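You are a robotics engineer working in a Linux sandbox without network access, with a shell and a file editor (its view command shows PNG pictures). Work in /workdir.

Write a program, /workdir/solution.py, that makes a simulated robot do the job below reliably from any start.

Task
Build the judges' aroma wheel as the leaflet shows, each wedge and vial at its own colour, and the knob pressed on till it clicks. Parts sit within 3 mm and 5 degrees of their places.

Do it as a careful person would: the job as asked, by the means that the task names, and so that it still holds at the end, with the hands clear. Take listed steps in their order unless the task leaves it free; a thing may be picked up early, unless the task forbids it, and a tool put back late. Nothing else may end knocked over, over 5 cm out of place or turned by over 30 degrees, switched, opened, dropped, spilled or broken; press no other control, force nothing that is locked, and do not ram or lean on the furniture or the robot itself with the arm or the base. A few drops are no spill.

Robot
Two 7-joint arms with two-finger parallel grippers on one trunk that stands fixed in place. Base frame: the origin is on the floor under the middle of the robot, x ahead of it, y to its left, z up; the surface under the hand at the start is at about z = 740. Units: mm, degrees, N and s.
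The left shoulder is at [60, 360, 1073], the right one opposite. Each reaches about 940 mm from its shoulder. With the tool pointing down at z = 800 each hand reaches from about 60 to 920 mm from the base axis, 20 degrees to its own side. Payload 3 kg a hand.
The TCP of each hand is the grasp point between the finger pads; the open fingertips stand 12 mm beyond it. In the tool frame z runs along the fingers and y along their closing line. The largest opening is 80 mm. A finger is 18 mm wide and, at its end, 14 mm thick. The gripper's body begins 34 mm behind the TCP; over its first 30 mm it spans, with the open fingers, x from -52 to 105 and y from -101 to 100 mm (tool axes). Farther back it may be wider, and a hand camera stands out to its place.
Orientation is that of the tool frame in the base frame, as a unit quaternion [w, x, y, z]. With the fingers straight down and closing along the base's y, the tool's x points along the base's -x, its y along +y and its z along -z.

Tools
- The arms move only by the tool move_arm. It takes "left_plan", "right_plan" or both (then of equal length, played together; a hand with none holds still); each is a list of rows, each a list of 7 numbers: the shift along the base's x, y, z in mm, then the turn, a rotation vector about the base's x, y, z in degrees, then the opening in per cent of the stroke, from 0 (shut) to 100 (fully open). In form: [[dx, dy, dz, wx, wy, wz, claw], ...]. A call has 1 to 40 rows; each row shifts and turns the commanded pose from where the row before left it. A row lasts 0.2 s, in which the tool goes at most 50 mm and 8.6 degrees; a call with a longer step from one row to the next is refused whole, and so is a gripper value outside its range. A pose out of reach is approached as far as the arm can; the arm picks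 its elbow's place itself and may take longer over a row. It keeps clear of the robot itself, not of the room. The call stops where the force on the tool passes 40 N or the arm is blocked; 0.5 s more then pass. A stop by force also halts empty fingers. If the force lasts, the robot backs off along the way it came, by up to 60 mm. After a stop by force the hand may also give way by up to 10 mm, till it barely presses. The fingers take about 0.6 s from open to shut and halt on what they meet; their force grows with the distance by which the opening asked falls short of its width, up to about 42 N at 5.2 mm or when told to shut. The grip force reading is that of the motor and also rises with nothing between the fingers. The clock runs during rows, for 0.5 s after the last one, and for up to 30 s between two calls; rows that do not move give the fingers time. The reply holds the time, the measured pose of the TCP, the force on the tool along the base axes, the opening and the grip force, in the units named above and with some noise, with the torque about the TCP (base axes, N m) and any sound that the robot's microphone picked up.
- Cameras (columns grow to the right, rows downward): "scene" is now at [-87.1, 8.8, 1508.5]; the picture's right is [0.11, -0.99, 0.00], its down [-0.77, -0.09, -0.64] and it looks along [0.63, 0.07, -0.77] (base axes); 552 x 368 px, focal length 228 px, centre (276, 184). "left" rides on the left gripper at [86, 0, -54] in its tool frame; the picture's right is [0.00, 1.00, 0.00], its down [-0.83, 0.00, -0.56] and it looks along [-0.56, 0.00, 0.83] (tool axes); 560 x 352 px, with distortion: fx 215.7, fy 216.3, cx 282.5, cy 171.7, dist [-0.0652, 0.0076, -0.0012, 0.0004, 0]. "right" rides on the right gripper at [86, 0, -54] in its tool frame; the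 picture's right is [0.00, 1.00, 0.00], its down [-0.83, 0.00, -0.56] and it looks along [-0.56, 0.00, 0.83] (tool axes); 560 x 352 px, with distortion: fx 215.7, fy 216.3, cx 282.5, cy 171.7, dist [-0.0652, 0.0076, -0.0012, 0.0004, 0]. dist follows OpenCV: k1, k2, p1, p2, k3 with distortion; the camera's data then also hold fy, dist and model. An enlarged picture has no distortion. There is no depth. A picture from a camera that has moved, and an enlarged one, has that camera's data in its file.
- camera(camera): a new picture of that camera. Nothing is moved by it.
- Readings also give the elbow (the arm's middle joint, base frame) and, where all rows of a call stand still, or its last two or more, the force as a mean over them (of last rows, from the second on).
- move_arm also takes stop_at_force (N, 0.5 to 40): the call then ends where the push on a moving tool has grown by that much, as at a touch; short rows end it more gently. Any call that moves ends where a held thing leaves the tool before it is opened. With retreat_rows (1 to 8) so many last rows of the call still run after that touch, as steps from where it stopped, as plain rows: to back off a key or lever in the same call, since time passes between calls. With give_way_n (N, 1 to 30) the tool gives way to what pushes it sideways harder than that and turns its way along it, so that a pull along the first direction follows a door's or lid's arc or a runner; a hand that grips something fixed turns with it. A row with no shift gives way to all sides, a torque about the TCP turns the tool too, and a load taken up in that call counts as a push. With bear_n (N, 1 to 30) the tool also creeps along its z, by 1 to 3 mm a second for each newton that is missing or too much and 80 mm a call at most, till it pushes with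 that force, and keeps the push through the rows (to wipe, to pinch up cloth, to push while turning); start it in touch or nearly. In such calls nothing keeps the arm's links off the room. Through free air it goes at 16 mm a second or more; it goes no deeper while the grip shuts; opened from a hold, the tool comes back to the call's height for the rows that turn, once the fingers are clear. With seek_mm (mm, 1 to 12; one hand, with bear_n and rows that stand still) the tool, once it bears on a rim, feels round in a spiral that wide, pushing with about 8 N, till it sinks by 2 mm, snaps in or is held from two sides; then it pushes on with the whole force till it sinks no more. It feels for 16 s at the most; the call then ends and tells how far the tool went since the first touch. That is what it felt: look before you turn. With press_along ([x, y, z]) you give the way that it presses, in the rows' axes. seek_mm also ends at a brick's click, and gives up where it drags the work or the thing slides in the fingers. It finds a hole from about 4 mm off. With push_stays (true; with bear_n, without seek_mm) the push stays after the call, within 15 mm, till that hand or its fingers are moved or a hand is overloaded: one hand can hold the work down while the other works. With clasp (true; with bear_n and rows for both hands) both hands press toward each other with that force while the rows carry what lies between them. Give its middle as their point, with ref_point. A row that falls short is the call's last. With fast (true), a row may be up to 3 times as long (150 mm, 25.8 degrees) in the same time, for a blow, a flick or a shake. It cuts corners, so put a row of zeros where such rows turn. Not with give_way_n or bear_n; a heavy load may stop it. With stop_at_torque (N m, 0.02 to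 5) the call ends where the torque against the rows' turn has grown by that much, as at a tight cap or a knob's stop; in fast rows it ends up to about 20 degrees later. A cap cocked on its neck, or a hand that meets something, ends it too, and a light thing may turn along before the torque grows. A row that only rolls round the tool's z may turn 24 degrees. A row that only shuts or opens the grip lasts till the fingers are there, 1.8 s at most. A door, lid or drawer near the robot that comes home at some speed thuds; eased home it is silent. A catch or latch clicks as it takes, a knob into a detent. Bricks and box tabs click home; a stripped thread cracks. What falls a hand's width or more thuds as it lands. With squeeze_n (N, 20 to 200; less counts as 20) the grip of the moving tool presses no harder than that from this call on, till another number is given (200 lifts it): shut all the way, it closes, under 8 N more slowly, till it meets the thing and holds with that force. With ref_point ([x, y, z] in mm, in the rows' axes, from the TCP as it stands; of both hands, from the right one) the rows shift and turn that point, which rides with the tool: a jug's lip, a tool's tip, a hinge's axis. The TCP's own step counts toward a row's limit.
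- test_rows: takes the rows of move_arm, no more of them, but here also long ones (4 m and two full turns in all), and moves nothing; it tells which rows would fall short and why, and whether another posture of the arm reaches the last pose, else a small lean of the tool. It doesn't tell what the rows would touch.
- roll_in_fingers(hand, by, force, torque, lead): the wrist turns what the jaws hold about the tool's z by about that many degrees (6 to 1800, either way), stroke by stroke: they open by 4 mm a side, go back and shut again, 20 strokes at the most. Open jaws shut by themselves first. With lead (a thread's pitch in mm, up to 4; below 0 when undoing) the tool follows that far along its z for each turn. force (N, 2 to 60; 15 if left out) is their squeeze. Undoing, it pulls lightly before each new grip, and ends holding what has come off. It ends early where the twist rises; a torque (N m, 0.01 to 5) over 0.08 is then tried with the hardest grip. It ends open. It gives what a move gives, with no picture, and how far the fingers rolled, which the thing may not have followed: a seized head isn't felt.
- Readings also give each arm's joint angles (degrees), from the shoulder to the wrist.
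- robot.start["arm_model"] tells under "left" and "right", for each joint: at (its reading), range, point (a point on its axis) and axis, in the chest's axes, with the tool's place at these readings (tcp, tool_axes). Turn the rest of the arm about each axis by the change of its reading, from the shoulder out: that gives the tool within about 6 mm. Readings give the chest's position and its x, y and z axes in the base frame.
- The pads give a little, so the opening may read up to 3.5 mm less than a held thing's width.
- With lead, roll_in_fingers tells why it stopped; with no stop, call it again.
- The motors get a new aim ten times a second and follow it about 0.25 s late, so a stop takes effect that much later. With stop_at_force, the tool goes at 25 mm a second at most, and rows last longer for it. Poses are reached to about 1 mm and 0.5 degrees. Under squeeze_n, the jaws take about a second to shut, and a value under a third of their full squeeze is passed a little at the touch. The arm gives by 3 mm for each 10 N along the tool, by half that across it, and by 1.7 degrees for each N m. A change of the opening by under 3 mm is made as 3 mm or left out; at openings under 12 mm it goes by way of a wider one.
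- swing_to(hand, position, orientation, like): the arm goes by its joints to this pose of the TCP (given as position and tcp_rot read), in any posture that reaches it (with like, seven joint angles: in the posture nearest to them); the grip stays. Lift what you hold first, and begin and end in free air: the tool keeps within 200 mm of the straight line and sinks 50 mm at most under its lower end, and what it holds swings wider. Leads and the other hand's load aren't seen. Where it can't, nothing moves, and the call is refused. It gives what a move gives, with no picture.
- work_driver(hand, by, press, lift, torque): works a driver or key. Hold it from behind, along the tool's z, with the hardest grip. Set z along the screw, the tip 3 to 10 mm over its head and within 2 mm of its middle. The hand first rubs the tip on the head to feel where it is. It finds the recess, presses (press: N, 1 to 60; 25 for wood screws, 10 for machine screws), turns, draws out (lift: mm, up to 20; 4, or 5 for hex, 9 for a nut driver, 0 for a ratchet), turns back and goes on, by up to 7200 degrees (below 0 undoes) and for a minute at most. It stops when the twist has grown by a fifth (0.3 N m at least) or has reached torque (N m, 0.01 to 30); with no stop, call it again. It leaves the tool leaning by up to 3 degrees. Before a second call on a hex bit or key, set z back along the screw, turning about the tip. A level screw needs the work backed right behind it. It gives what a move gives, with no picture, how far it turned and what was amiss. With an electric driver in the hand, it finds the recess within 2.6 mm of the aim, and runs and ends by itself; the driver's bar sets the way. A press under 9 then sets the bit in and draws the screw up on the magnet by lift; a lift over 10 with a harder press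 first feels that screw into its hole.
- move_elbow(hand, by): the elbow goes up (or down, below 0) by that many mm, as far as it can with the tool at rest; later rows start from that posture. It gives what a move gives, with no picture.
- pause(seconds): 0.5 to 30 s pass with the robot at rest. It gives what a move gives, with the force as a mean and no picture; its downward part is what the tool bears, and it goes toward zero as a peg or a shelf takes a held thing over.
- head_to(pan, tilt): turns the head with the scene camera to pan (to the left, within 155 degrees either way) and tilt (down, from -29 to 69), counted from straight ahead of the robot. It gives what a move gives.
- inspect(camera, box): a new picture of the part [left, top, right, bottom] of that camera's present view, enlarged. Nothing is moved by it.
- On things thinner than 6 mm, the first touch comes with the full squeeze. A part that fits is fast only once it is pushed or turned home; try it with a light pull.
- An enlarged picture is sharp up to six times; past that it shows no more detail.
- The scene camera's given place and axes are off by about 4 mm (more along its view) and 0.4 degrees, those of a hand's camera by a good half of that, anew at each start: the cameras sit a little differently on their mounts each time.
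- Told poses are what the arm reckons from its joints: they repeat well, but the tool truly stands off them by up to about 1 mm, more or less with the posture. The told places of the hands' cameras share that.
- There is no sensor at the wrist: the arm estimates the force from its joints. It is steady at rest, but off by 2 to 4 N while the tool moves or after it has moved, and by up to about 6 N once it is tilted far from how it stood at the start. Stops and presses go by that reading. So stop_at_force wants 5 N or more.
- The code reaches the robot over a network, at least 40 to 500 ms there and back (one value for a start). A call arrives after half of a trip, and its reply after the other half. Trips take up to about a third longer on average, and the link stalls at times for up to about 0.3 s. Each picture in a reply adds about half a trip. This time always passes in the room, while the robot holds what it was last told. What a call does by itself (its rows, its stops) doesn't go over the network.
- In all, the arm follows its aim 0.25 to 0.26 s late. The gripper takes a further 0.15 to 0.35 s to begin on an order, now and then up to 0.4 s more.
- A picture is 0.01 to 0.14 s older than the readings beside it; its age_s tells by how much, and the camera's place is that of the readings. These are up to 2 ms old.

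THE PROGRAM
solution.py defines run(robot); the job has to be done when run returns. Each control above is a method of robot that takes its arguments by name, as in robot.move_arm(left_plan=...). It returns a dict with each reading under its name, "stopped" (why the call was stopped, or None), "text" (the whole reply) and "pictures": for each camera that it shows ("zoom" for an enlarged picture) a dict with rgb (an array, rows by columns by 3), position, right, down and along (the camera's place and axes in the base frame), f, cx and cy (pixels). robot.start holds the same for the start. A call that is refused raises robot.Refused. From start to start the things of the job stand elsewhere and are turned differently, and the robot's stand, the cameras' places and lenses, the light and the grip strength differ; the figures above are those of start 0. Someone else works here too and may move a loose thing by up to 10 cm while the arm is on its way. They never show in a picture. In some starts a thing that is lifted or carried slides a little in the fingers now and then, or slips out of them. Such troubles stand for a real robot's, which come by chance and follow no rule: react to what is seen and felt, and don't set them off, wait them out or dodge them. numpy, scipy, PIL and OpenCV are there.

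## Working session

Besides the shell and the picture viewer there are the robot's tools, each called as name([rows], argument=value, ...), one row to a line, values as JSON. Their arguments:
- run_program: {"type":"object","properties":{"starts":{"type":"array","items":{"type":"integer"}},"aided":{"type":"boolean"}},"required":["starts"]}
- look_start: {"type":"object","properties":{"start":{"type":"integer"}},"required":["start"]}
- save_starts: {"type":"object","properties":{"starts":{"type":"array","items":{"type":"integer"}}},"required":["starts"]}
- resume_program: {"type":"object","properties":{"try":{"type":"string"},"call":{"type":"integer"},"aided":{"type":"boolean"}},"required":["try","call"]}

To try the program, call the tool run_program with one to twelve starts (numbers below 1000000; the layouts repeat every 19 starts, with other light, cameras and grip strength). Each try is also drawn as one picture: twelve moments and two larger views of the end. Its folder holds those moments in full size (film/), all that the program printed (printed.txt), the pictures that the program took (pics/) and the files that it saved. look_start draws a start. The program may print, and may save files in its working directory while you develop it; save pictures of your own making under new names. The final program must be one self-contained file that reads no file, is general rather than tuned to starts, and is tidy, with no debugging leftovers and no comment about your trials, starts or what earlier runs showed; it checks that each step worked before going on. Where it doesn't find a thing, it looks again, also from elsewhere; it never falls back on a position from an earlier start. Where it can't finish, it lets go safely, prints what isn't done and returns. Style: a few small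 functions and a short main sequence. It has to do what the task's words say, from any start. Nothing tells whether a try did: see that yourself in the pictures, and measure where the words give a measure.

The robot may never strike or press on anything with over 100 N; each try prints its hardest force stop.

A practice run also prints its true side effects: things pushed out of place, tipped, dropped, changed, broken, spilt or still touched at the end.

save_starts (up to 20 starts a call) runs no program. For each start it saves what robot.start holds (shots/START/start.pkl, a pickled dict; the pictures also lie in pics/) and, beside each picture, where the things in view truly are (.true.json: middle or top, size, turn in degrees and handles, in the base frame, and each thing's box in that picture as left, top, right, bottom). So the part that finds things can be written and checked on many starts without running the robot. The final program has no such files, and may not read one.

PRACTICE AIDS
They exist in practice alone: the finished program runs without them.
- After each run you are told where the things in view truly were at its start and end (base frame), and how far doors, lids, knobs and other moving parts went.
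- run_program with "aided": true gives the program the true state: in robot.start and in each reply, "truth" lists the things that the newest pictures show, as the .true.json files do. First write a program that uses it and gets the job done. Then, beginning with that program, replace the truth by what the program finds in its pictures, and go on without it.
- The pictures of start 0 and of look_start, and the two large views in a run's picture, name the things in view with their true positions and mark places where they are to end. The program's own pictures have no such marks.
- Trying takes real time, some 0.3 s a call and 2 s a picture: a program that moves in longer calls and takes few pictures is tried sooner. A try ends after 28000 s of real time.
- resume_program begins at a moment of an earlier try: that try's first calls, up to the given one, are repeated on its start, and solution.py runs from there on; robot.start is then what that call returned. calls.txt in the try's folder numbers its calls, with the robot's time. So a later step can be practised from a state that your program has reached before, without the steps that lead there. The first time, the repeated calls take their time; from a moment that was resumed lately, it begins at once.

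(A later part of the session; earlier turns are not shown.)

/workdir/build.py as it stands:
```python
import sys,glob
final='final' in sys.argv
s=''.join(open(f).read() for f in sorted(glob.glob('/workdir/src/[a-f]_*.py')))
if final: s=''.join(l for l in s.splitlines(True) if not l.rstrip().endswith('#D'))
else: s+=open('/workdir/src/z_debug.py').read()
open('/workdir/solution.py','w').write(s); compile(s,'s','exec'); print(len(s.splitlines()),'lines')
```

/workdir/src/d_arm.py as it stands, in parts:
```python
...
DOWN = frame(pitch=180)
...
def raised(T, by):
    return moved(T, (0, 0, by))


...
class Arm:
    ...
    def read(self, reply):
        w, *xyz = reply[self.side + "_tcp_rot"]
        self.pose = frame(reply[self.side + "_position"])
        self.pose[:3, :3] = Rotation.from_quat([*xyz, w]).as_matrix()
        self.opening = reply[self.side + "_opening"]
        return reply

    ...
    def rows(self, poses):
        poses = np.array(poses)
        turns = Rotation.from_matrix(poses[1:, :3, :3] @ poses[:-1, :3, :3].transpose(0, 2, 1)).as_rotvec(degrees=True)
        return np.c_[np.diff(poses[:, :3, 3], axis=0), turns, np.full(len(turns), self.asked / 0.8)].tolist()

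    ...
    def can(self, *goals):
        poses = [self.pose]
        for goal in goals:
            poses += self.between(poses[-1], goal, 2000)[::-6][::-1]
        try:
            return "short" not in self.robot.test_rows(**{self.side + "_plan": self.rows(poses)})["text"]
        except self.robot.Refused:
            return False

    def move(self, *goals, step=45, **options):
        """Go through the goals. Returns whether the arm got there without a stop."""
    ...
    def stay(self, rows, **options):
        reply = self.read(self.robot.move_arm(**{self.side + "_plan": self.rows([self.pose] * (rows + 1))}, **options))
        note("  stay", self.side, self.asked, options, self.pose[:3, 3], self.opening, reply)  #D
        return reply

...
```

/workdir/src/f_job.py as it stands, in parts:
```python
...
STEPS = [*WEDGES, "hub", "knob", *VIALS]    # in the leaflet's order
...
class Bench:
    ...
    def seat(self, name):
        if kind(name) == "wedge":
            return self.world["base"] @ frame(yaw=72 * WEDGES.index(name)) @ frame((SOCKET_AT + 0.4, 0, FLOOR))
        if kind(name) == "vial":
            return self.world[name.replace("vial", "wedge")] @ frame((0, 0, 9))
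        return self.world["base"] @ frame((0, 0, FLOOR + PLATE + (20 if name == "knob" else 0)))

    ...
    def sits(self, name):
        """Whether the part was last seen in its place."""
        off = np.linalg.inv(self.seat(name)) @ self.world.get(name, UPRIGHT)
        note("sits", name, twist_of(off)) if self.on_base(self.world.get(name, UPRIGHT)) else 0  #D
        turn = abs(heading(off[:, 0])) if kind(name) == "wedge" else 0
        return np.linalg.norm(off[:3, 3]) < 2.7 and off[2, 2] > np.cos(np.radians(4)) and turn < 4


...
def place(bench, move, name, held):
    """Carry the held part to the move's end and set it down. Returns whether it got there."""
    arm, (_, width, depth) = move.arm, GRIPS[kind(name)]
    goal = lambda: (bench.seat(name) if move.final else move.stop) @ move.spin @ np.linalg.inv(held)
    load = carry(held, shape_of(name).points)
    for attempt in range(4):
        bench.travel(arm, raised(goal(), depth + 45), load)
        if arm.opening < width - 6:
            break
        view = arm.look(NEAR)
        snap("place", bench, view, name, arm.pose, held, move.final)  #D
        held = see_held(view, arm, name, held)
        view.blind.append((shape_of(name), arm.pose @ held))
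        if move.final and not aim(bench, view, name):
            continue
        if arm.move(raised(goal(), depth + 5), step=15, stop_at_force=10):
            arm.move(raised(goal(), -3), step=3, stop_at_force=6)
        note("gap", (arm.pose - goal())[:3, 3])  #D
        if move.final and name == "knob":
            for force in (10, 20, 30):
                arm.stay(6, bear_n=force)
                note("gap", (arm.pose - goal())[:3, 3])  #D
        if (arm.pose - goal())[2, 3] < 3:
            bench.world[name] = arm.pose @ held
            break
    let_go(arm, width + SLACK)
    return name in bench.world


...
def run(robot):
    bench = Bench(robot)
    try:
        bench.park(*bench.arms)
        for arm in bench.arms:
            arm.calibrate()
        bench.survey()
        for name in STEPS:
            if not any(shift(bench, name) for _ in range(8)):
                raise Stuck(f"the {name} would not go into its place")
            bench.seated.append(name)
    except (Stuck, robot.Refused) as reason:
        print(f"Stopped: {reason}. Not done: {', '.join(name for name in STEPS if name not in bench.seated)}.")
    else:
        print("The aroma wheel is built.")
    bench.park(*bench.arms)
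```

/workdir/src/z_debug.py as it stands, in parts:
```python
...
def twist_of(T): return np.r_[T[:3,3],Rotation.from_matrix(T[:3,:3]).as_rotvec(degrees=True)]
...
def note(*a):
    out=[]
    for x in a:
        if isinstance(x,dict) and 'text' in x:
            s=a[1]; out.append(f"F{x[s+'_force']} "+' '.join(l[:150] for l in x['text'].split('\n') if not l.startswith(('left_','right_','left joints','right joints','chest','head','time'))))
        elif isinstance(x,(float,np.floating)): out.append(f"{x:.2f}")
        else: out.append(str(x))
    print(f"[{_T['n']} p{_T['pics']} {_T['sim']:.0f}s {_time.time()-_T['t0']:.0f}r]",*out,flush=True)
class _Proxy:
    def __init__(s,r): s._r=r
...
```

```bash
cd /workdir && cut -c1-260 runs/012_start0/printed.txt | head -150; ls runs/012_start0; ls runs/012_start0/film | head -20
```

```text
[1 p0 3s 3r]   move right 12 {} [ 399.6 -600.5 1080.3] F[0.8, 2.4, -1.1] 
[2 p0 6s 6r]   move left 9 {} [ 399.7  599.6 1080.6] F[-2.4, -0.2, -1.3] 
[3 p1 6s 8r] camera right [ 85.2   0.4 -56.4] 0.95
[4 p2 6s 10r] camera left [ 86.1   0.6 -53.4] 0.93
[7 p4 8s 15r] base 0 0.94 at [618.1  -4.3 740.1] up1.00 h180
[9 p6 8s 18r] find purple wedge 0.57 at [706.3 352.7 740. ] up1.00 h82 ERR [ 7.3 -4.3  0.5] tilt0 yaw-0.2
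[9 p6 8s 18r] find red wedge 0.47 at [ 720.5 -213.8  740. ] up1.00 h79 ERR [ 8.1 -5.8  0.5] tilt0 yaw-0.2
[9 p6 8s 19r] find yellow wedge 0.59 at [485.9 190.8 740. ] up1.00 h-163 ERR [ 5.7 -4.2  0.5] tilt0 yaw0.0
[9 p6 8s 19r] find green wedge 0.62 at [377.7 393.4 740. ] up1.00 h-64 ERR [ 6.5 -4.2  0.5] tilt0 yaw-0.8
[9 p6 8s 20r] find brown wedge 0.59 at [648.1 205.6 740. ] up1.00 h151 ERR [ 7.3 -4.9  0.5] tilt0 yaw-0.3
[9 p6 8s 20r] find rack 0.70 at [ 552.3 -295.6  740. ] up1.00 h90
[9 p6 8s 20r] find brown vial 0.60 at [ 614.8 -253.7  740. ] up1.00 h-1 ERR [ 7.8 -5.7 -0. ] tilt0
[9 p6 8s 20r] find green vial 0.57 at [ 622.  -323.7  740. ] up1.00 h0 ERR [ 9.  -6.7  0. ] tilt0
[9 p6 8s 21r] find yellow vial 0.56 at [ 374.6 -384.5  740. ] up1.00 h-2 ERR [ 5.6 -5.5 -0. ] tilt0
[9 p6 8s 21r] find red vial 0.51 at [ 601.7 -172.6  740. ] up1.00 h0 ERR [ 7.7 -4.6 -0. ] tilt0
[9 p6 8s 21r] find purple vial 0.62 at [ 453.7 -270.8  740. ] up1.00 h0 ERR [ 6.7 -4.8 -0. ] tilt0
[9 p6 8s 21r] find hub 0.45 at [ 704.2 -347.5  740. ] up1.00 h0 ERR [10.2 -7.5 -0. ] tilt0
[9 p6 8s 22r] find knob 0.41 at [ 724.3 -529.5  753.4] up0.03 h-86 ERR [ 10.6 -10.4   0.3] tilt88
[9 p6 8s 23r] plan purple wedge left cost 1.13 tip 0 to [554.7  -4.2 754.1] 1.00
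[11 p6 20s 32r]   move left 16 {} [706.1 351.4 850.6] F[-0.9, -0.7, 1.0] 
[12 p7 20s 33r] update purple wedge [56.4 56.4] at [699.1 356.8 739.8] up1.00 h82 ERR [ 0.1 -0.2  0.3] tilt0 yaw0.2
[12 p7 20s 33r]    near brown wedge 0.45 at [639.9 209.3 739.9] up1.00 h152 ERR [-0.9 -1.1  0.4] tilt0 yaw0.7
[12 p7 20s 34r] plan purple wedge left cost 0.79 tip 0 to [554.7  -4.2 754.1] 1.00
[14 p7 23s 37r]   move left 2 {} [699.4 357.7 850.7] F[-0.1, 0.0, 0.2] 
[15 p7 28s 41r]   move left 10 {'stop_at_force': 12} [699.2 356.9 766.6] F[-1.5, -0.4, 0.2] 
[16 p7 29s 44r]   stay left 0 {} [699.1 357.2 766.3] 33.00 F[-1.2, -0.6, -0.2] 
[17 p7 34s 51r]   move left 19 {} [554.6  -5.1 832.3] F[-0.9, -0.4, -0.1] 
[18 p8 34s 53r] held 0.82 [ 0.7 -0.  -0.5  0.8 -0.3 -0. ] at [554.4  -5.2 806.3] up1.00 h180 ERR [ 0.4 -0.1 -0.2] tilt0 yaw-0.3
[18 p8 34s 53r] base 0 0.83 at [610.8  -0.5 740.6] up1.00 h180 ERR [ 0.8 -0.5  0.6] tilt0 yaw-0.0
[19 p8 37s 58r]   move left 4 {'stop_at_force': 10} [547.9  -0.3 792.9] F[-1.2, -1.0, -0.3] 
[20 p8 39s 61r]   move left 7 {'stop_at_force': 6} [547.8  -0.3 782.2] F[-0.9, -0.3, -1.2] stopped in row 7 (left hand): the force on the tool changed by as much as was asked; the commanded pose now lies on the row's line, as far along as th
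[20 p8 39s 61r] gap [0.1 0.3 1.6]
[21 p8 40s 63r]   stay left 48 {} [547.9  -0.3 782.8] 47.90 F[-0.2, 0.1, -0.7] 
[22 p8 42s 65r]   move left 5 {} [548.1  -0.4 867.2] F[-1.1, -0.1, 0.0] 
[23 p9 42s 66r] base 0 0.95 at [610.9  -1.1 740.9] up1.00 h-180 ERR [ 0.9 -1.1  0.9] tilt0 yaw0.0
[23 p9 42s 66r]    near red wedge 0.40 at [ 714.5 -211.2  740. ] up1.00 h79 ERR [ 2.1 -3.2  0.5] tilt0 yaw-0.3
[23 p9 42s 66r]    near red vial 0.60 at [ 595.2 -169.7  740.1] up1.00 h3 ERR [ 1.2 -1.7  0.1] tilt0
[23 p9 42s 66r] update purple wedge [ 0.  35.5 44.9 44.9] at [547.7  -0.6 753.3] up1.00 h180 ERR [ 0.9 -0.5 -0.2] tilt0 yaw-0.2
[23 p9 42s 66r] sits purple wedge [-0.2 -0.6 -1.5  0.1 -0.5 -0.2]
[23 p9 42s 67r] plan red wedge right cost 1.02 tip 0 to [591.3 -61.4 754.9] 1.00
[24 p9 47s 73r]   move left 16 {} [ 399.3  599.8 1080.4] F[0.4, 0.3, -1.0] 
[26 p9 51s 77r]   move right 14 {} [ 713.9 -210.9  851.4] F[-0.3, -0.6, -1.0] 
[27 p10 51s 78r] update red wedge [50.3 49.9] at [ 711.8 -206.7  739.9] up1.00 h78 ERR [-0.6  1.3  0.4] tilt0 yaw-0.6
[27 p10 51s 78r]    near brown vial 0.52 at [ 606.5 -246.7  740.2] up1.00 h2 ERR [-0.5  1.3  0.2] tilt0
[27 p10 51s 78r]    near green vial 0.58 at [ 612.7 -316.2  740.2] up1.00 h-5 ERR [-0.3  0.8  0.2] tilt0
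[27 p10 51s 78r]    near hub 0.45 at [ 694.2 -340.2  739.9] up1.00 h0 ERR [ 0.2 -0.2 -0.1] tilt0
[27 p10 51s 78r]    near knob 0.46 at [ 712.6 -522.6  753.5] up0.03 h-85 ERR [-0.8 -3.5  0.4] tilt88
[27 p10 51s 79r] plan red wedge right cost 0.98 tip 0 to [591.3 -61.4 754.9] 1.00
[29 p10 54s 81r]   move right 2 {} [ 712.2 -207.1  851.3] F[0.6, -0.7, -0.8] 
[30 p10 59s 85r]   move right 10 {'stop_at_force': 12} [ 711.7 -207.4  765.8] F[0.6, 2.0, 0.2] 
[31 p10 61s 87r]   stay right 0 {} [ 711.8 -207.4  766. ] 33.00 F[0.6, 2.0, 0.2] 
[32 p10 68s 99r]   move right 29 {} [592.5 -60.4 832.4] F[-0.2, 1.0, -1.3] 
[33 p11 68s 100r] held 0.87 [-0.2 -0.6 -0.5  0.7  0.4 -0.3] at [592.9 -60.3 806.8] up1.00 h-107 ERR [0.8 0.4 0.4] tilt0 yaw-0.4
[33 p11 68s 101r] base 0 0.96 at [610.4   0.5 741.3] up1.00 h180 ERR [0.4 0.5 1.3] tilt0 yaw-0.3
[34 p11 70s 104r]   move right 4 {'stop_at_force': 10} [590.6 -59.3 793. ] F[0.4, 0.8, 0.5] 
[35 p11 73s 108r]   move right 7 {'stop_at_force': 6} [590.9 -60.  780.3] F[1.8, 0.6, 3.0] stopped in row 7 (right hand): the force on the tool changed by as much as was asked; the commanded pose now lies on the row's line, as far along as t
[35 p11 73s 108r] gap [ 0.5 -0.4 -0.5]
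[36 p11 74s 110r]   stay right 48 {} [590.9 -60.  780.3] 47.90 F[1.7, 1.2, 2.6] 
[37 p11 76s 112r]   move right 5 {} [591.1 -59.4 864.8] F[1.5, 0.6, 0.0] 
[38 p12 76s 113r] base 0 0.97 at [611.    0.9 741.2] up1.00 h180 ERR [1.  0.9 1.2] tilt0 yaw-0.2
[38 p12 76s 113r]    near brown wedge 0.34 at [642.1 212.8 740. ] up1.00 h151 ERR [1.3 2.4 0.5] tilt0 yaw0.0
[38 p12 76s 113r] update red wedge [ 0.  38.1 45.4 45.4] at [591.  -59.3 753.2] up1.00 h-108 ERR [ 0.1  0.4 -0.2] tilt0 yaw-0.4
[38 p12 76s 113r] sits red wedge [-0.  -0.1 -1.9  0.5  0.2 -0.2]
[38 p12 76s 114r] plan yellow wedge left cost 1.24 tip 0 to [662.1 -36.6 755.2] 1.00
[39 p12 82s 120r]   move right 20 {} [ 399.1 -600.9 1079.7] F[-0.9, 1.7, -0.8] 
[41 p12 87s 125r]   move left 19 {} [485.7 191.  851.4] F[1.0, 0.7, -0.2] 
[42 p13 87s 127r] update yellow wedge [55.7 55.6] at [479.5 194.8 739.9] up1.00 h-163 ERR [-0.7 -0.1  0.4] tilt0 yaw0.2
[42 p13 87s 127r]    near red vial 0.53 at [ 592.  -164.6  740.1] up1.00 h4 ERR [-2.   3.4  0.1] tilt0
[42 p13 87s 128r] plan yellow wedge left cost 0.82 tip 0 to [662.1 -36.6 755.2] 1.00
[43 p13 87s 130r] out of reach
[43 p13 87s 130r] plan yellow wedge left cost 1.43 tip 10 to [662.1 -36.6 755.2] 1.00
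[44 p13 87s 131r] out of reach
[44 p13 87s 132r] plan yellow wedge left cost 1.26 tip 0 to [662.1 -36.6 755.2] 1.00
[45 p13 87s 133r] out of reach
[45 p13 87s 134r] plan yellow wedge left cost 1.04 tip 0 to [662.1 -36.6 755.2] 1.00
[46 p13 87s 136r] out of reach
[46 p13 87s 136r] plan yellow wedge left cost 0.97 tip 0 to [662.1 -36.6 755.2] 1.00
[47 p13 87s 138r] out of reach
[47 p13 87s 138r] plan yellow wedge left cost 1.17 tip 0 to [662.1 -36.6 755.2] 1.00
[48 p13 87s 139r] out of reach
[48 p13 87s 140r] plan yellow wedge left cost 1.37 tip -10 to [662.1 -36.6 755.2] 1.00
[50 p13 96s 142r]   move left 3 {} [479.6 194.3 851.7] F[-1.1, -0.3, 0.3] 
[51 p13 100s 146r]   move left 10 {'stop_at_force': 12} [479.7 195.7 765.7] F[-1.0, -0.4, -0.1] 
[52 p13 102s 148r]   stay left 0 {} [479.7 196.  765.6] 33.40 F[0.5, -1.5, 0.4] 
[53 p13 107s 157r]   move left 23 {} [661.5 -37.7 833. ] F[-0.5, -0.2, -1.1] 
[54 p14 107s 158r] held 0.80 [-0.4 -0.6  0.   0.5 -0.4  0.1] at [663.  -37.8 807.4] up1.00 h-37 ERR [ 0.2 -0.5 -0.1] tilt0 yaw-0.5
[54 p14 107s 158r] base 0 0.98 at [609.3  -0.7 740.4] up1.00 h180 ERR [-0.7 -0.7  0.4] tilt0 yaw-0.0
[55 p14 110s 162r]   move left 4 {'stop_at_force': 10} [659.  -37.3 792.3] F[-0.9, -0.3, -0.2] 
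[56 p14 112s 166r]   move left 7 {'stop_at_force': 6} [659.7 -38.2 779.5] F[0.1, -0.2, -0.4] stopped in row 7 (left hand): the force on the tool changed by as much as was asked; the commanded pose now lies on the row's line, as far along as th
[56 p14 112s 166r] gap [ 0.5 -0.3 -0.5]
[57 p14 114s 168r]   stay left 48 {} [659.7 -38.2 779.5] 48.30 F[-0.1, 0.2, -0.5] 
[58 p14 115s 170r]   move left 5 {} [659.2 -37.8 864.3] F[-1.0, -0.3, -1.6] 
[59 p15 115s 170r] base 0 0.95 at [609.6  -0.6 740.3] up1.00 h-180 ERR [-0.4 -0.6  0.3] tilt0 yaw0.0
[59 p15 115s 171r] update yellow wedge [ 0.  38.  42.7 35.5] at [659.8 -38.7 755.7] up1.00 h-36 ERR [-1.  -0.3  2.1] tilt0 yaw-0.3
[59 p15 115s 171r] sits yellow wedge [-0.4 -1.3  1.3 -0.3 -0.8 -0.3]
[59 p15 115s 171r] plan green wedge left cost 3.25 tip 20 to [660.9  36.7 754.4] 1.00
[61 p15 120s 175r]   move left 13 {} [377.8 393.  851.3] F[0.2, 0.3, 0.3] 
[62 p16 120s 177r] update green wedge [56.9 56.9] at [371.6 396.9 740. ] up1.00 h-63 ERR [ 0.4 -0.8  0.5] tilt0 yaw0.0
[62 p16 120s 177r] plan green wedge left cost 3.19 tip 20 to [660.9  36.7 754.4] 1.00
[64 p16 123s 179r]   move left 2 {} [371.2 396.9 850.9] F[0.2, 0.0, 1.1] 
[65 p16 127s 183r]   move left 10 {'stop_at_force': 12} [371.3 396.8 766.1] F[0.4, 0.0, 0.5] 
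[66 p16 129s 186r]   stay left 0 {} [371.3 396.8 766.1] 33.40 F[0.5, 0.1, 0.5] 
[67 p16 134s 194r]   move left 19 {} [661.5  36.3 832.2] F[-1.0, -1.7, -0.5] 
[68 p17 134s 195r] held 0.86 [-0.2 -0.1  0.4 -0.2  1.  -0.3] at [661.4  36.4 805.7] up1.00 h36 ERR [-0.3  0.3 -0.8] tilt1 yaw0.3
[68 p17 134s 195r] base 0 0.77 at [610.   -0.1 740.2] up1.00 h180 ERR [ 0.  -0.1  0.2] tilt0 yaw-0.1
[69 p17 136s 199r]   move left 4 {'stop_at_force': 10} [660.8  37.2 792.5] F[-0.8, 0.0, -0.8] 
[70 p17 138s 202r]   move left 6 {'stop_at_force': 6} [662.1  36.9 779.7] F[-1.5, 0.3, 3.5] 
[70 p17 138s 202r] gap [ 0.8  0.1 -1. ]
[71 p17 140s 205r]   stay left 48 {} [662.2  37.  779.7] 48.30 F[-1.1, -0.3, 0.2] 
[72 p17 142s 207r]   move left 5 {} [661.5  36.6 863. ] F[-1.2, -0.7, 0.3] 
[73 p18 142s 208r] base 0 0.90 at [610.   -0.1 740.1] up1.00 h180 ERR [-0.  -0.1  0.1] tilt0 yaw-0.2
[73 p18 142s 208r] update green wedge [ 0.  48.8 48.7 48.6] at [662.5  37.  753. ] up1.00 h36 ERR [-0.3 -0.  -0.5] tilt0 yaw-0.5
[73 p18 142s 208r] sits green wedge [ 0.9 -0.6 -1.1 -0.2  0.2 -0.3]
[73 p18 142s 209r] plan brown wedge left cost 2.83 tip 0 to [590.6  60.2 754.1] 1.00
[75 p18 146s 212r]   move left 10 {} [642.  213.3 851.1] F[-0.3, 0.1, 0.2] 
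[76 p19 146s 213r] update brown wedge [50.6 50.4] at [640.9 209.8 739.8] up1.00 h151 ERR [ 0.1 -0.6  0.3] tilt0 yaw-0.0
[76 p19 146s 214r] plan brown wedge left cost 2.65 tip 0 to [590.6  60.2 754.1] 1.00
[78 p19 149s 216r]   move left 4 {} [641.  209.5 850.9] F[-1.1, -1.0, 0.9] 
[79 p19 153s 221r]   move left 10 {'stop_at_force': 12} [640.6 209.6 765.1] F[-0.3, 0.2, -0.2] 
[80 p19 155s 223r]   stay left 0 {} [640.6 209.5 765.1] 33.00 F[-0.2, 0.3, -0.3] 
[81 p19 159s 229r]   move left 12 {} [590.1  59.7 831.6] F[-1.2, 1.0, -0.9] 
[82 p20 159s 230r] held 0.75 [-0.1 -0.1  0.2 -0.2 -0.2  0.5] at [590.6  59.5 806.1] up1.00 h108 ERR [ 0.7 -0.2 -0.4] tilt0 yaw-0.5
[82 p20 159s 230r] base 0 0.76 at [609.3  -1.2 740.8] up1.00 h-180 ERR [-0.7 -1.2  0.8] tilt0 yaw0.1
[83 p20 162s 235r]   move left 4 {'stop_at_force': 10} [588.9  59.5 792.2] F[-0.8, 0.1, 0.5] 
[84 p20 163s 238r]   move left 6 {'stop_at_force': 6} [590.   59.9 781.8] F[-0.2, 0.5, -0.9] stopped in row 5 (left hand): the force on the tool changed by as much as was asked; the commanded pose now lies on the row's line, as far along as th
[84 p20 163s 238r] gap [0.8 0.7 1.5]
[85 p20 165s 240r]   stay left 48 {} [590.   59.8 781.9] 47.90 F[-0.2, 0.4, -0.2] 
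[86 p20 166s 241r]   move left 5 {} [589.5  59.6 866. ] F[-0.7, 0.1, -0.2] 
[87 p21 166s 242r] base 0 0.79 at [609.   -1.2 741. ] up1.00 h180 ERR [-1.  -1.2  1. ] tilt0 yaw-0.1
[87 p21 166s 242r] update brown wedge [ 0.  23.1 21.6 36.7] at [589.6  59.8 753.5] up1.00 h108 ERR [-0.2 -0.  -0. ] tilt0 yaw-0.2
[87 p21 166s 242r] sits brown wedge [ 0.6 -0.3 -1.5  0.1 -0.3 -0.1]
[87 p21 166s 243r] plan hub right cost 2.99 tip 10 to [608.9  -1.2 765. ] 1.00
[88 p21 171s 246r]   move left 15 {} [ 399.9  599.3 1080.6] F[-0.4, -0.6, -0.6] 
[90 p21 175s 249r]   move right 12 {} [ 693.5 -340.5  845.1] F[1.5, 1.4, 0.6] 
[91 p22 175s 250r]    near brown vial 0.58 at [ 607.5 -248.   740.1] up1.00 h5 ERR [ 0.5 -0.   0.1] tilt0
[91 p22 175s 250r]    near green vial 0.62 at [ 613.7 -317.3  740.3] up1.00 h-2 ERR [ 0.7 -0.3  0.3] tilt0
[91 p22 175s 250r] update hub [49.8 49. ] at [ 694.6 -340.3  740. ] up1.00 h-1 ERR [ 0.6 -0.3 -0. ] tilt0
[91 p22 175s 250r]    near knob 0.42 at [ 713.3 -521.1  753.5] up0.03 h-85 ERR [-0.1 -1.9  0.4] tilt88
[91 p22 175s 250r] plan hub right cost 2.95 tip 10 to [608.9  -1.2 765. ] 1.00
[93 p22 177s 253r]   move right 3 {} [ 694.7 -340.3  846.3] F[0.8, 0.1, 1.1] 
[94 p22 181s 257r]   move right 10 {'stop_at_force': 12} [ 694.2 -340.4  760.6] F[1.7, 1.9, 1.8] 
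[95 p22 183s 259r]   stay right 0 {} [ 694.2 -340.5  760.7] 27.50 F[1.6, 1.7, 1.5] 
[96 p22 187s 265r]   move right 12 {} [608.8  -0.9 865.8] F[0.3, -0.4, -1.7] 
[97 p23 187s 267r] held 0.86 [-0.3  0.  -0.3 -0.  -0.2  0. ] at [609.1   0.1 845.3] up1.00 h50 ERR [0.  1.  0.3] tilt0
[97 p23 187s 267r] base 0 0.94 at [610.6   0.8 740.8] up1.00 h180 ERR [0.6 0.8 0.8] tilt0 yaw-0.2
[98 p23 190s 272r]   move right 4 {'stop_at_force': 10} [610.6  -0.8 824.2] F[0.0, 0.7, -0.8] 
[99 p23 191s 275r]   move right 15 {'stop_at_force': 6} [610.8  -0.6 816.6] F[-1.2, 0.8, -1.2] stopped in row 5 (right hand): the force on the tool changed by as much as was asked; the commanded pose now lies on the row's line, as far along as t
[99 p23 191s 275r] gap [ 0.4 -0.7 31.3]
[100 p23 193s 277r]   move right 4 {} [610.1   0.2 865.2] F[0.7, 0.7, -2.3] 
[101 p24 193s 278r] held 0.87 [ 0.   0.  -0.   0.  -0.1  0. ] at [610.1   1.  844.7] up1.00 h50 ERR [ 0.2 -0.  -0.3] tilt1
calls.txt
film
film.png
pics
printed.txt
snaps.pkl
solution.py
00_0s.png
01_22s.png
02_40s.png
03_68s.png
04_94s.png
05_114s.png
06_142s.png
07_175s.png
08_221s.png
09_277s.png
10_328s.png
11_405s.png
```

View /workdir/start0/pics/000_scene.png

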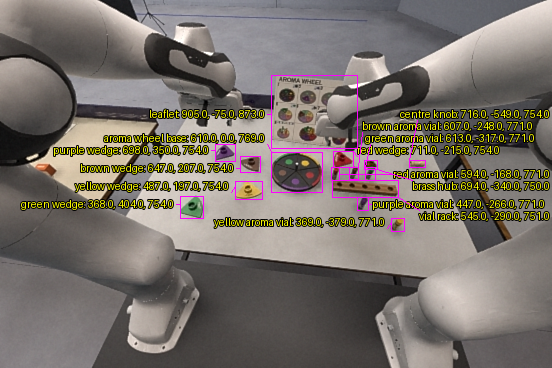

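```bash
cd /workdir && cut -c1-420 runs/012_start0/printed.txt | sed -n 146,200p; sed -n 95,115p runs/012_start0/calls.txt | cut -c1-200
```

```text
[98 p23 190s 272r]   move right 4 {'stop_at_force': 10} [610.6  -0.8 824.2] F[0.0, 0.7, -0.8] 
[99 p23 191s 275r]   move right 15 {'stop_at_force': 6} [610.8  -0.6 816.6] F[-1.2, 0.8, -1.2] stopped in row 5 (right hand): the force on the tool changed by as much as was asked; the commanded pose now lies on the row's line, as far along as t
[99 p23 191s 275r] gap [ 0.4 -0.7 31.3]
[100 p23 193s 277r]   move right 4 {} [610.1   0.2 865.2] F[0.7, 0.7, -2.3] 
[101 p24 193s 278r] held 0.87 [ 0.   0.  -0.   0.  -0.1  0. ] at [610.1   1.  844.7] up1.00 h50 ERR [ 0.2 -0.  -0.3] tilt1
[101 p24 193s 278r] base 0 0.93 at [610.6   0.5 740.5] up1.00 h180 ERR [0.6 0.5 0.5] tilt0 yaw-0.2
[102 p24 196s 283r]   move right 4 {'stop_at_force': 10} [610.6   0.1 825.2] F[1.6, 0.3, -0.5] 
[103 p24 198s 289r]   move right 16 {'stop_at_force': 6} [610.5  -0.  800.8] F[1.3, 0.2, -0.8] stopped in row 10 (right hand): the force on the tool changed by as much as was asked; the commanded pose now lies on the row's line, as far along as 
[103 p24 198s 289r] gap [ 0.1  0.2 15.8]
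[104 p24 200s 292r]   move right 4 {} [610.5  -0.1 865.1] F[0.2, -0.3, -1.6] 
[105 p25 200s 293r] held 0.90 [-0. -0.  0. -0.  0.  0.] at [610.7   0.8 844.6] up1.00 h49 ERR [-0.3  0.7  0.6] tilt0
[105 p25 200s 293r] base 0 0.94 at [611.1   0.6 740.5] up1.00 h180 ERR [1.1 0.6 0.5] tilt0 yaw-0.3
[106 p25 203s 299r]   move right 4 {'stop_at_force': 10} [610.9   0.  824.6] F[1.0, 0.1, -0.9] 
[107 p25 205s 303r]   move right 16 {'stop_at_force': 6} [610.4   0.  816.5] F[0.2, -0.4, 0.9] stopped in row 5 (right hand): the force on the tool changed by as much as was asked; the commanded pose now lies on the row's line, as far along as t
[107 p25 205s 303r] gap [-0.5  0.2 31.5]
[108 p25 206s 305r]   move right 4 {} [611.    0.1 864.4] F[0.3, 1.3, -2.4] 
[109 p26 206s 307r] held 0.86 [-0.  -0.   0.  -0.1  0.  -0.3] at [611.2   0.8 843.8] up1.00 h50 ERR [ 0.2  0.8 -0.2] tilt0
[109 p26 206s 307r] base 0 0.96 at [610.6   0.5 740.3] up1.00 h180 ERR [0.6 0.5 0.3] tilt0 yaw-0.3
[110 p26 209s 311r]   move right 4 {'stop_at_force': 10} [610.5  -0.2 825.9] F[0.9, -0.5, 0.0] 
[111 p26 213s 318r]   move right 16 {'stop_at_force': 6} [610.3  -0.4 783.8] F[1.3, 0.8, 3.2] 
[111 p26 213s 318r] gap [-0.1 -0.1 -1. ]
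[112 p26 216s 323r]   stay right 42 {} [610.2  -0.6 783.8] 41.60 F[1.4, -0.7, 1.0] 
[113 p26 217s 325r]   move right 5 {} [610.5  -0.3 866.6] F[-0.1, -0.3, -0.5] 
[114 p27 217s 326r] base 0 0.93 at [610.8   0.6 740.4] up1.00 h180 ERR [0.8 0.6 0.4] tilt0 yaw-0.2
[114 p27 217s 326r] update hub [ 0.  39.6 50.8 46.4] at [611.3   1.4 760.3] up1.00 h50 ERR [ 1.2  1.3 -2.7] tilt0
[114 p27 217s 326r] sits hub [  -0.6   -0.8   -4.1   -0.6    0.  -130. ]
[114 p27 217s 327r] plan hub right cost 5.63 tip 0 to [610.8   0.6 764.4] 1.00
[116 p27 220s 328r]   move right 3 {} [611.3   1.2 867.1] F[-0.3, -0.4, 0.2] 
[117 p28 220s 329r] base 0 0.95 at [610.9   0.9 740.7] up1.00 h180 ERR [0.9 0.9 0.7] tilt0 yaw-0.2
[117 p28 220s 329r] update hub [28.2 53.8 55.8 49. ] at [611.7   2.1 760.4] up1.00 h50 ERR [ 1.6  2.  -2.6] tilt0
[117 p28 220s 329r] sits hub [  -0.8   -1.1   -4.3   -0.8   -0.4 -130. ]
[117 p28 220s 330r] plan hub right cost 5.63 tip 0 to [610.9   0.9 764.7] 1.00
[119 p28 222s 332r]   move right 2 {} [610.9   1.9 865.8] F[0.1, 0.7, 1.1] 
[120 p28 226s 336r]   move right 10 {'stop_at_force': 12} [611.7   1.8 780.8] F[-0.1, 1.2, 2.5] 
[121 p28 228s 339r]   stay right 0 {} [611.5   1.9 780.9] 27.50 F[-0.9, 1.3, 2.2] 
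[122 p28 230s 343r]   move right 6 {} [611.6   0.8 865.5] F[-0.1, 0.5, -0.4] 
[123 p29 230s 344r] held 0.87 [ 1.4  0.1 -2.7  0.2  0.4  0.3] at [611.2  -0.8 847.7] up1.00 h59 ERR [ 0.2  1.3 -0.3] tilt1
[123 p29 230s 344r] base 0 0.92 at [610.6   0.8 740.5] up1.00 h180 ERR [0.6 0.8 0.5] tilt0 yaw-0.2
[124 p29 233s 349r]   move right 4 {'stop_at_force': 10} [611.2   2.8 822.4] F[1.2, -0.8, 0.8] 
[125 p29 236s 357r]   move right 16 {'stop_at_force': 6} [610.9   2.5 780.8] F[-1.0, -0.1, 4.1] 
[125 p29 236s 357r] gap [-0.   0.3 -1.6]
[126 p29 238s 360r]   stay right 42 {} [612.1   2.4 780.6] 41.60 F[1.0, 0.0, 4.0] 
[127 p29 240s 363r]   move right 5 {} [610.4   2.5 864. ] F[-1.8, 1.1, 0.1] 
[128 p30 240s 364r] base 0 0.94 at [610.8   0.5 740.8] up1.00 h180 ERR [0.8 0.5 0.8] tilt0 yaw-0.1
[128 p30 240s 364r] update hub [37.9 40.  50.7 47.6] at [610.1   2.1 760.6] up1.00 h60 ERR [ 1.   2.1 -2.4] tilt0
[128 p30 240s 364r] sits hub [   0.8   -1.6   -4.1   -0.4   -0.4 -120. ]
[128 p30 240s 365r] plan hub right cost 5.63 tip 0 to [610.8   0.5 764.8] 1.00
[130 p30 242s 366r]   move right 2 {} [610.6   2.2 866.3] F[-0.6, -0.8, 0.6] 
[131 p31 242s 367r] base 0 0.96 at [610.7   0.5 740.7] up1.00 h180 ERR [0.7 0.5 0.7] tilt0 yaw-0.4
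[131 p31 242s 367r] update hub [44.2 51.  50.4 46.9] at [610.1   2.1 760.6] up1.00 h60 ERR [ 1.1  2.  -2.4] tilt0
[131 p31 242s 367r] sits hub [   0.6   -1.6   -4.1   -0.4   -0.4 -119.5]
[131 p31 242s 367r] plan hub right cost 5.63 tip 0 to [610.7   0.5 764.7] 1.00
[133 p31 244s 369r]   move right 2 {} [610.3   1.8 866.2] F[0.3, -0.1, 1.3] 
[134 p31 248s 374r]   move right 10 {'stop_at_force': 12} [610.2   1.5 782.3] F[-0.1, 1.1, 2.0] 
[135 p31 250s 377r]   stay right 0 {} [610.2   1.4 782.1] 27.50 F[0.1, 0.9, 2.1] 
95 183.3 s move_arm
96 186.6 s move_arm
97 186.8 s inspect
98 189.6 s move_arm
99 191.2 s move_arm
100 192.8 s move_arm
101 192.9 s inspect
102 195.7 s move_arm
103 198.5 s move_arm
104 200.0 s move_arm
105 200.2 s inspect
106 202.9 s move_arm
107 204.7 s move_arm
108 206.2 s move_arm
109 206.4 s inspect
110 209.1 s move_arm
111 213.0 s move_arm
112 215.6 s move_arm
113 217.3 s move_arm
114 217.5 s inspect
115 218.3 s test_rows
```

```bash
cd /workdir && ls pics runs/002_start1/pics runs/003_start1/pics runs/004_start1/pics runs/005_start0/pics | head -80
```

```text
pics:

runs/002_start1/pics:
000_left.json
000_left.png
000_right.json
000_right.png
000_scene.json
000_scene.png

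runs/003_start1/pics:
000_left.json
000_left.png
000_right.json
000_right.png
000_scene.json
000_scene.png

runs/004_start1/pics:
000_left.json
000_left.png
000_right.json
000_right.png
000_scene.json
000_scene.png
002_scene.json
002_scene.png
003_zoom.json
003_zoom.png
004_zoom.json
004_zoom.png
005_zoom.json
005_zoom.png
006_zoom.json
006_zoom.png
007_zoom.json
007_zoom.png
008_zoom.json
008_zoom.png

runs/005_start0/pics:
000_left.json
000_left.png
000_right.json
000_right.png
000_scene.json
000_scene.png
005_right.json
005_right.png
006_zoom.json
006_zoom.png
008_right.json
008_right.png
009_zoom.json
009_zoom.png
012_right.json
012_right.png
013_zoom.json
013_zoom.png
015_right.json
015_right.png
016_zoom.json
016_zoom.png
020_right.json
020_right.png
021_zoom.json
021_zoom.png
027_right.json
027_right.png
028_zoom.json
028_zoom.png
033_right.json
033_right.png
034_zoom.json
034_zoom.png
039_right.json
039_right.png
040_zoom.json
040_zoom.png
045_right.json
```

```bash
cd /workdir && python - <<'E'
import re
p='src/f_job.py'; s=open(p).read()
s=s.replace('''        if arm.move(raised(goal(), depth + 5), step=15, stop_at_force=10):
            arm.move(raised(goal(), -3), step=3, stop_at_force=6)
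        note("gap", (arm.pose - goal())[:3, 3])  #D
        if move.final and name == "knob":
            for force in (10, 20, 30):
                arm.stay(6, bear_n=force)
                note("gap", (arm.pose - goal())[:3, 3])  #D
''','''        if arm.move(raised(goal(), depth + 5), step=15, stop_at_force=10):
            arm.move(raised(goal(), -3), step=3, stop_at_force=8)
        note("gap", (arm.pose - goal())[:3, 3])  #D
        if move.final and (arm.pose - goal())[2, 3] > 2.5:
            arm.stay(2, bear_n=10, seek_mm=4, press_along=[0, 0, -1])
            note("gap", (arm.pose - goal())[:3, 3])  #D
        if move.final and name == "knob":
            for force in (20, 30):
                arm.stay(8, bear_n=force, press_along=[0, 0, -1])
                note("gap", (arm.pose - goal())[:3, 3])  #D
''')
s=s.replace('''        return np.linalg.norm(off[:3, 3]) < 2.7 and''','''        return np.linalg.norm(off[:2, 3]) < 3 and off[2, 3] < 2.7 and''')
s=s.replace('''        for name in STEPS:
            if not any''','''        preseat(bench)  #D
        for name in STEPS:
            if name in bench.seated: continue  #D
            if not any''')
open(p,'w').write(s)
p='src/d_arm.py'; s=open(p).read()
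s=s.replace('''            return "short" not in self.robot.test_rows(**{self.side + "_plan": self.rows(poses)})["text"]
''','''            text = self.robot.test_rows(**{self.side + "_plan": self.rows(poses)})["text"]
            if "short" in text: note(len(poses), text[:700], np.array([twist_of(T @ DOWN) for T in poses]))  #D
            return "short" not in text
''')
open(p,'w').write(s)
p='src/z_debug.py'; s=open(p).read()
s=s.replace("l[:150] for","l[:400] for").replace("if not l.startswith(('left_'","if not l.startswith(('left_'")
s=s.replace("        else: out.append(str(x))\n","        else: out.append(str(x))\n    out=[o.replace('the force on the tool changed by as much as was asked; the commanded pose now lies on the row\\'s line, as far along as the','FORCE') for o in out]\n")
s+='''PRESEAT=0
def preseat(bench):
    for name in STEPS[:PRESEAT]:
        bench.world[name]=bench.seat(name); bench.seated.append(name)
'''
open(p,'w').write(s)
p='build.py'; s=open(p).read()
s=s.replace("open('/workdir/solution.py','w')","for a in sys.argv[1:]:\n    if '=' in a: s+=a+'\\n'\nopen('/workdir/solution.py','w')")
open(p,'w').write(s)
E
python build.py PRESEAT=5
```

```text
903 lines
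```

resume_program(try="012_start0", call=86, aided=true)

```text
start 0: the program ran to its end; ended at 841 s after 435 calls; force stops 0; side effects: none; picture: runs/013_start0/film.png
truly, at the start (base frame, mm): purple wedge middle [698.0, 350.0, 754.0], turned 172.0 degrees; purple aroma vial middle [447.0, -266.0, 771.0], turned 141.0 degrees; red wedge middle [711.0, -215.0, 754.0], turned 169.0 degrees; red aroma vial middle [594.0, -168.0, 771.0], turned -119.0 degrees; yellow wedge middle [487.0, 197.0, 754.0], turned -73.0 degrees; yellow aroma vial middle [369.0, -379.0, 771.0], turned 128.0 degrees; green wedge middle [368.0, 404.0, 754.0], turned 27.0 degrees; green aroma vial middle [613.0, -317.0, 771.0], turned -135.0 degrees; brown wedge middle [647.0, 207.0, 754.0], turned -119.0 degrees; brown aroma vial middle [607.0, -248.0, 771.0], turned -43.0 degrees; brass hub middle [694.0, -340.0, 750.0], turned -102.0 degrees; centre knob middle [716.0, -549.0, 754.0], turned 95.0 degrees; vial rack middle [545.0, -290.0, 751.0], turned -90.0 degrees; aroma wheel base middle [610.0, 0.0, 769.0], turned -90.0 degrees; leaflet middle [905.0, -75.0, 873.0], turned -94.0 degrees
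truly, at the end (base frame, mm): purple wedge middle [554.0, 0.0, 768.0], turned -90.0 degrees; purple aroma vial middle [447.0, -266.0, 771.0], turned 141.0 degrees; red wedge middle [593.0, -53.0, 768.0], turned -18.0 degrees; red aroma vial middle [594.0, -168.0, 771.0], turned -119.0 degrees; yellow wedge middle [655.0, -34.0, 768.0], turned 54.0 degrees; yellow aroma vial middle [369.0, -379.0, 771.0], turned 128.0 degrees; green wedge middle [657.0, 33.0, 768.0], turned 126.0 degrees; green aroma vial middle [613.0, -317.0, 771.0], turned -135.0 degrees; brown wedge middle [592.0, 53.0, 768.0], turned -162.0 degrees; brown aroma vial middle [607.0, -248.0, 771.0], turned -43.0 degrees; brass hub middle [694.0, -340.0, 750.0], turned -102.0 degrees; centre knob middle [716.0, -549.0, 754.0], turned 95.0 degrees
lt0 yaw-0.1
[422 p236 816s 897r] find rack 0.70 at [ 552.3 -295.6  740. ] up1.00 h90 ERR [ 7.3 -5.6  0. ] tilt0
[422 p236 816s 897r] find brown vial 0.60 at [ 614.8 -253.7  740. ] up1.00 h-1 ERR [ 7.8 -5.7 -0. ] tilt0
[422 p236 816s 897r] find green vial 0.58 at [ 622.  -323.7  740. ] up1.00 h0 ERR [ 9.  -6.7  0. ] tilt0
[422 p236 816s 897r] find yellow vial 0.56 at [ 374.6 -384.5  740. ] up1.00 h-2 ERR [ 5.6 -5.5 -0. ] tilt0
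[422 p236 816s 897r] find red vial 0.56 at [ 601.6 -172.6  740. ] up1.00 h0 ERR [ 7.6 -4.6 -0. ] tilt0
[422 p236 816s 898r] find purple vial 0.60 at [ 453.7 -270.8  740. ] up1.00 h0 ERR [ 6.7 -4.8 -0. ] tilt0
[422 p236 816s 898r] find hub 0.44 at [ 704.1 -347.5  740. ] up1.00 h0 ERR [10.1 -7.5 -0. ] tilt0
[422 p236 816s 898r] find knob 0.19 at [ 723.8 -528.9  753.4] up0.03 h-85 ERR [10.5 -9.8  0.3] tilt88
[422 p236 816s 899r] plan hub right cost 2.99 tip 10 to [618.4  -4.1 764. ] 1.00
[424 p236 824s 903r]   move right 12 {} [ 703.5 -348.6  844.8] F[-0.4, 0.3, -0.7] 
[425 p237 824s 904r] update hub [0. 0.] none
[426 p237 828s 907r]   move right 12 {} [ 400.1 -600.3 1080.5] F[0.3, 1.3, -1.3] 
[429 p239 829s 912r] base 0 0.87 at [617.7  -4.3 740. ] up1.00 h180 ERR [ 7.7 -4.3  0. ] tilt0 yaw-0.2
[431 p241 829s 915r] find rack 0.69 at [ 552.6 -295.6  740. ] up1.00 h90 ERR [ 7.6 -5.6  0. ] tilt0
[431 p241 829s 915r] find brown vial 0.60 at [ 614.7 -253.7  740. ] up1.00 h-1 ERR [ 7.7 -5.7 -0. ] tilt0
[431 p241 829s 915r] find green vial 0.59 at [ 622.2 -323.7  740. ] up1.00 h1 ERR [ 9.2 -6.7  0. ] tilt0
[431 p241 829s 916r] find yellow vial 0.57 at [ 374.6 -384.5  740. ] up1.00 h0 ERR [ 5.6 -5.5 -0. ] tilt0
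[431 p241 829s 916r] find red vial 0.57 at [ 601.8 -172.6  740. ] up1.00 h1 ERR [ 7.8 -4.6 -0. ] tilt0
[431 p241 829s 916r] find purple vial 0.58 at [ 453.7 -270.8  740. ] up1.00 h0 ERR [ 6.7 -4.8 -0. ] tilt0
[431 p241 829s 916r] find hub 0.44 at [ 704.1 -347.5  740. ] up1.00 h1 ERR [10.1 -7.5 -0. ] tilt0
[431 p241 829s 916r] find knob 0.21 at [ 723.7 -529.   753.4] up0.03 h-85 ERR [10.5 -9.9  0.3] tilt88
[431 p241 829s 917r] plan hub right cost 2.99 tip 10 to [617.7  -4.3 764. ] 1.00
[433 p241 838s 923r]   move right 12 {} [ 703.2 -347.3  845.7] F[0.9, 1.0, -1.2] 
[434 p242 838s 924r] update hub [0. 0.] none
Stopped: the hub would not go into its place. Not done: hub, knob, brown vial, green vial, yellow vial, red vial, purple vial.
[435 p242 841s 928r]   move right 12 {} [ 400.5 -600.3 1080.7] F[1.5, 1.0, 0.6] 
[435 p242 841s 928r] end
```

```bash
cd /workdir && cut -c1-250 runs/013_start0/printed.txt | head -40
```

```text
[1 p0 170s 3r]   move left 15 {} [ 400.3  600.4 1080.6] F[-0.6, 0.8, -1.0] 
[2 p1 170s 6r] camera right [ 83.2   0.  -63.8] 0.68
[3 p2 170s 8r] camera left [ 86.2   0.9 -53.5] 0.92
[6 p4 172s 13r] base 0 0.77 at [618.4  -4.1 740. ] up1.00 h180
[8 p6 172s 15r] find purple wedge 0.05 at [ 480.8 -278.1  740. ] up1.00 h127 ERR [ -68.9 -283.8  -13.5] tilt0 yaw-53.3
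[8 p6 172s 15r] find red wedge 0.04 at [ 630.4 -181.5  740. ] up1.00 h-57 ERR [  33.6 -122.5  -13.5] tilt0 yaw50.9
[8 p6 172s 15r] find yellow wedge 0.07 at [ 689.1 -329.3  740. ] up1.00 h8 ERR [  27.1 -296.3  -13.5] tilt0 yaw44.3
[8 p6 172s 16r] find green wedge 0.03 at [ 656.9 -333.2  740. ] up1.00 h-98 ERR [   0.8 -359.1  -13.5] tilt0 yaw-133.5
[8 p6 172s 16r] find brown wedge 0.03 at [ 646.5 -267.9  740. ] up1.00 h-11 ERR [  47.5 -319.5  -13.5] tilt0 yaw-119.3
[8 p6 172s 16r] find rack 0.69 at [ 552.6 -295.6  740. ] up1.00 h90
[8 p6 172s 16r] find brown vial 0.61 at [ 614.7 -253.6  740. ] up1.00 h-1 ERR [ 7.7 -5.6 -0. ] tilt0
[8 p6 172s 16r] find green vial 0.59 at [ 622.1 -323.6  740. ] up1.00 h1 ERR [ 9.1 -6.6  0. ] tilt0
[8 p6 172s 17r] find yellow vial 0.58 at [ 374.6 -384.5  740. ] up1.00 h0 ERR [ 5.6 -5.5 -0. ] tilt0
[8 p6 172s 17r] find red vial 0.57 at [ 601.8 -172.6  740. ] up1.00 h1 ERR [ 7.8 -4.6 -0. ] tilt0
[8 p6 172s 17r] find purple vial 0.58 at [ 453.7 -270.8  740. ] up1.00 h0 ERR [ 6.7 -4.8 -0. ] tilt0
[8 p6 172s 17r] find hub 0.43 at [ 704.  -347.5  740. ] up1.00 h-0 ERR [10.  -7.5 -0. ] tilt0
[8 p6 172s 18r] find knob 0.40 at [ 723.8 -529.2  753.4] up0.03 h-86 ERR [ 10.2 -10.1   0.3] tilt88
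[8 p6 172s 18r] plan hub right cost 2.99 tip 10 to [618.4  -4.1 764. ] 1.00
[10 p6 182s 23r]   move right 12 {} [ 703.9 -347.2  846.3] F[1.0, 0.8, -0.1] 
[11 p7 182s 24r] update hub [0. 0.] none
[12 p7 185s 28r]   move right 12 {} [ 399.8 -600.5 1079.6] F[-0.5, -0.6, 1.0] 
[15 p9 186s 31r] base 0 0.88 at [617.8  -4.3 740. ] up1.00 h180 ERR [ 7.8 -4.3  0. ] tilt0 yaw-0.1
[17 p11 186s 33r] find rack 0.69 at [ 552.6 -295.6  740. ] up1.00 h90 ERR [ 7.6 -5.6  0. ] tilt0
[17 p11 186s 33r] find brown vial 0.60 at [ 614.7 -253.7  740. ] up1.00 h-1 ERR [ 7.7 -5.7 -0. ] tilt0
[17 p11 186s 34r] find green vial 0.59 at [ 622.1 -323.6  740. ] up1.00 h1 ERR [ 9.1 -6.6  0. ] tilt0
[17 p11 186s 34r] find yellow vial 0.57 at [ 374.6 -384.5  740. ] up1.00 h0 ERR [ 5.6 -5.5 -0. ] tilt0
[17 p11 186s 34r] find red vial 0.57 at [ 601.8 -172.6  740. ] up1.00 h1 ERR [ 7.8 -4.6 -0. ] tilt0
[17 p11 186s 34r] find purple vial 0.59 at [ 453.7 -270.8  740. ] up1.00 h0 ERR [ 6.7 -4.8 -0. ] tilt0
[17 p11 186s 35r] find hub 0.42 at [ 704.1 -347.5  740. ] up1.00 h0 ERR [10.1 -7.5 -0. ] tilt0
[17 p11 186s 35r] find knob 0.40 at [ 724.  -529.3  753.4] up0.03 h-86 ERR [ 10.2 -10.2   0.3] tilt88
[17 p11 186s 35r] plan hub right cost 2.99 tip 10 to [617.8  -4.3 764. ] 1.00
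[19 p11 195s 40r]   move right 12 {} [ 704.2 -347.5  846.5] F[-0.5, 0.1, -1.4] 
[20 p12 195s 41r] update hub [0. 0.] none
[21 p12 198s 45r]   move right 12 {} [ 399.8 -600.4 1079.8] F[-0.3, 2.2, -0.4] 
[24 p14 200s 50r] base 0 0.87 at [617.7  -4.3 740. ] up1.00 h180 ERR [ 7.7 -4.3  0. ] tilt0 yaw-0.1
[26 p16 200s 53r] find rack 0.69 at [ 552.6 -295.6  740. ] up1.00 h90 ERR [ 7.6 -5.6  0. ] tilt0
[26 p16 200s 53r] find brown vial 0.59 at [ 614.7 -253.7  740. ] up1.00 h-1 ERR [ 7.7 -5.7 -0. ] tilt0
[26 p16 200s 54r] find green vial 0.58 at [ 622.1 -323.6  740. ] up1.00 h2 ERR [ 9.1 -6.6  0. ] tilt0
[26 p16 200s 54r] find yellow vial 0.56 at [ 374.6 -384.5  740. ] up1.00 h0 ERR [ 5.6 -5.5 -0. ] tilt0
[26 p16 200s 54r] find red vial 0.57 at [ 601.8 -172.6  740. ] up1.00 h1 ERR [ 7.8 -4.6 -0. ] tilt0
```

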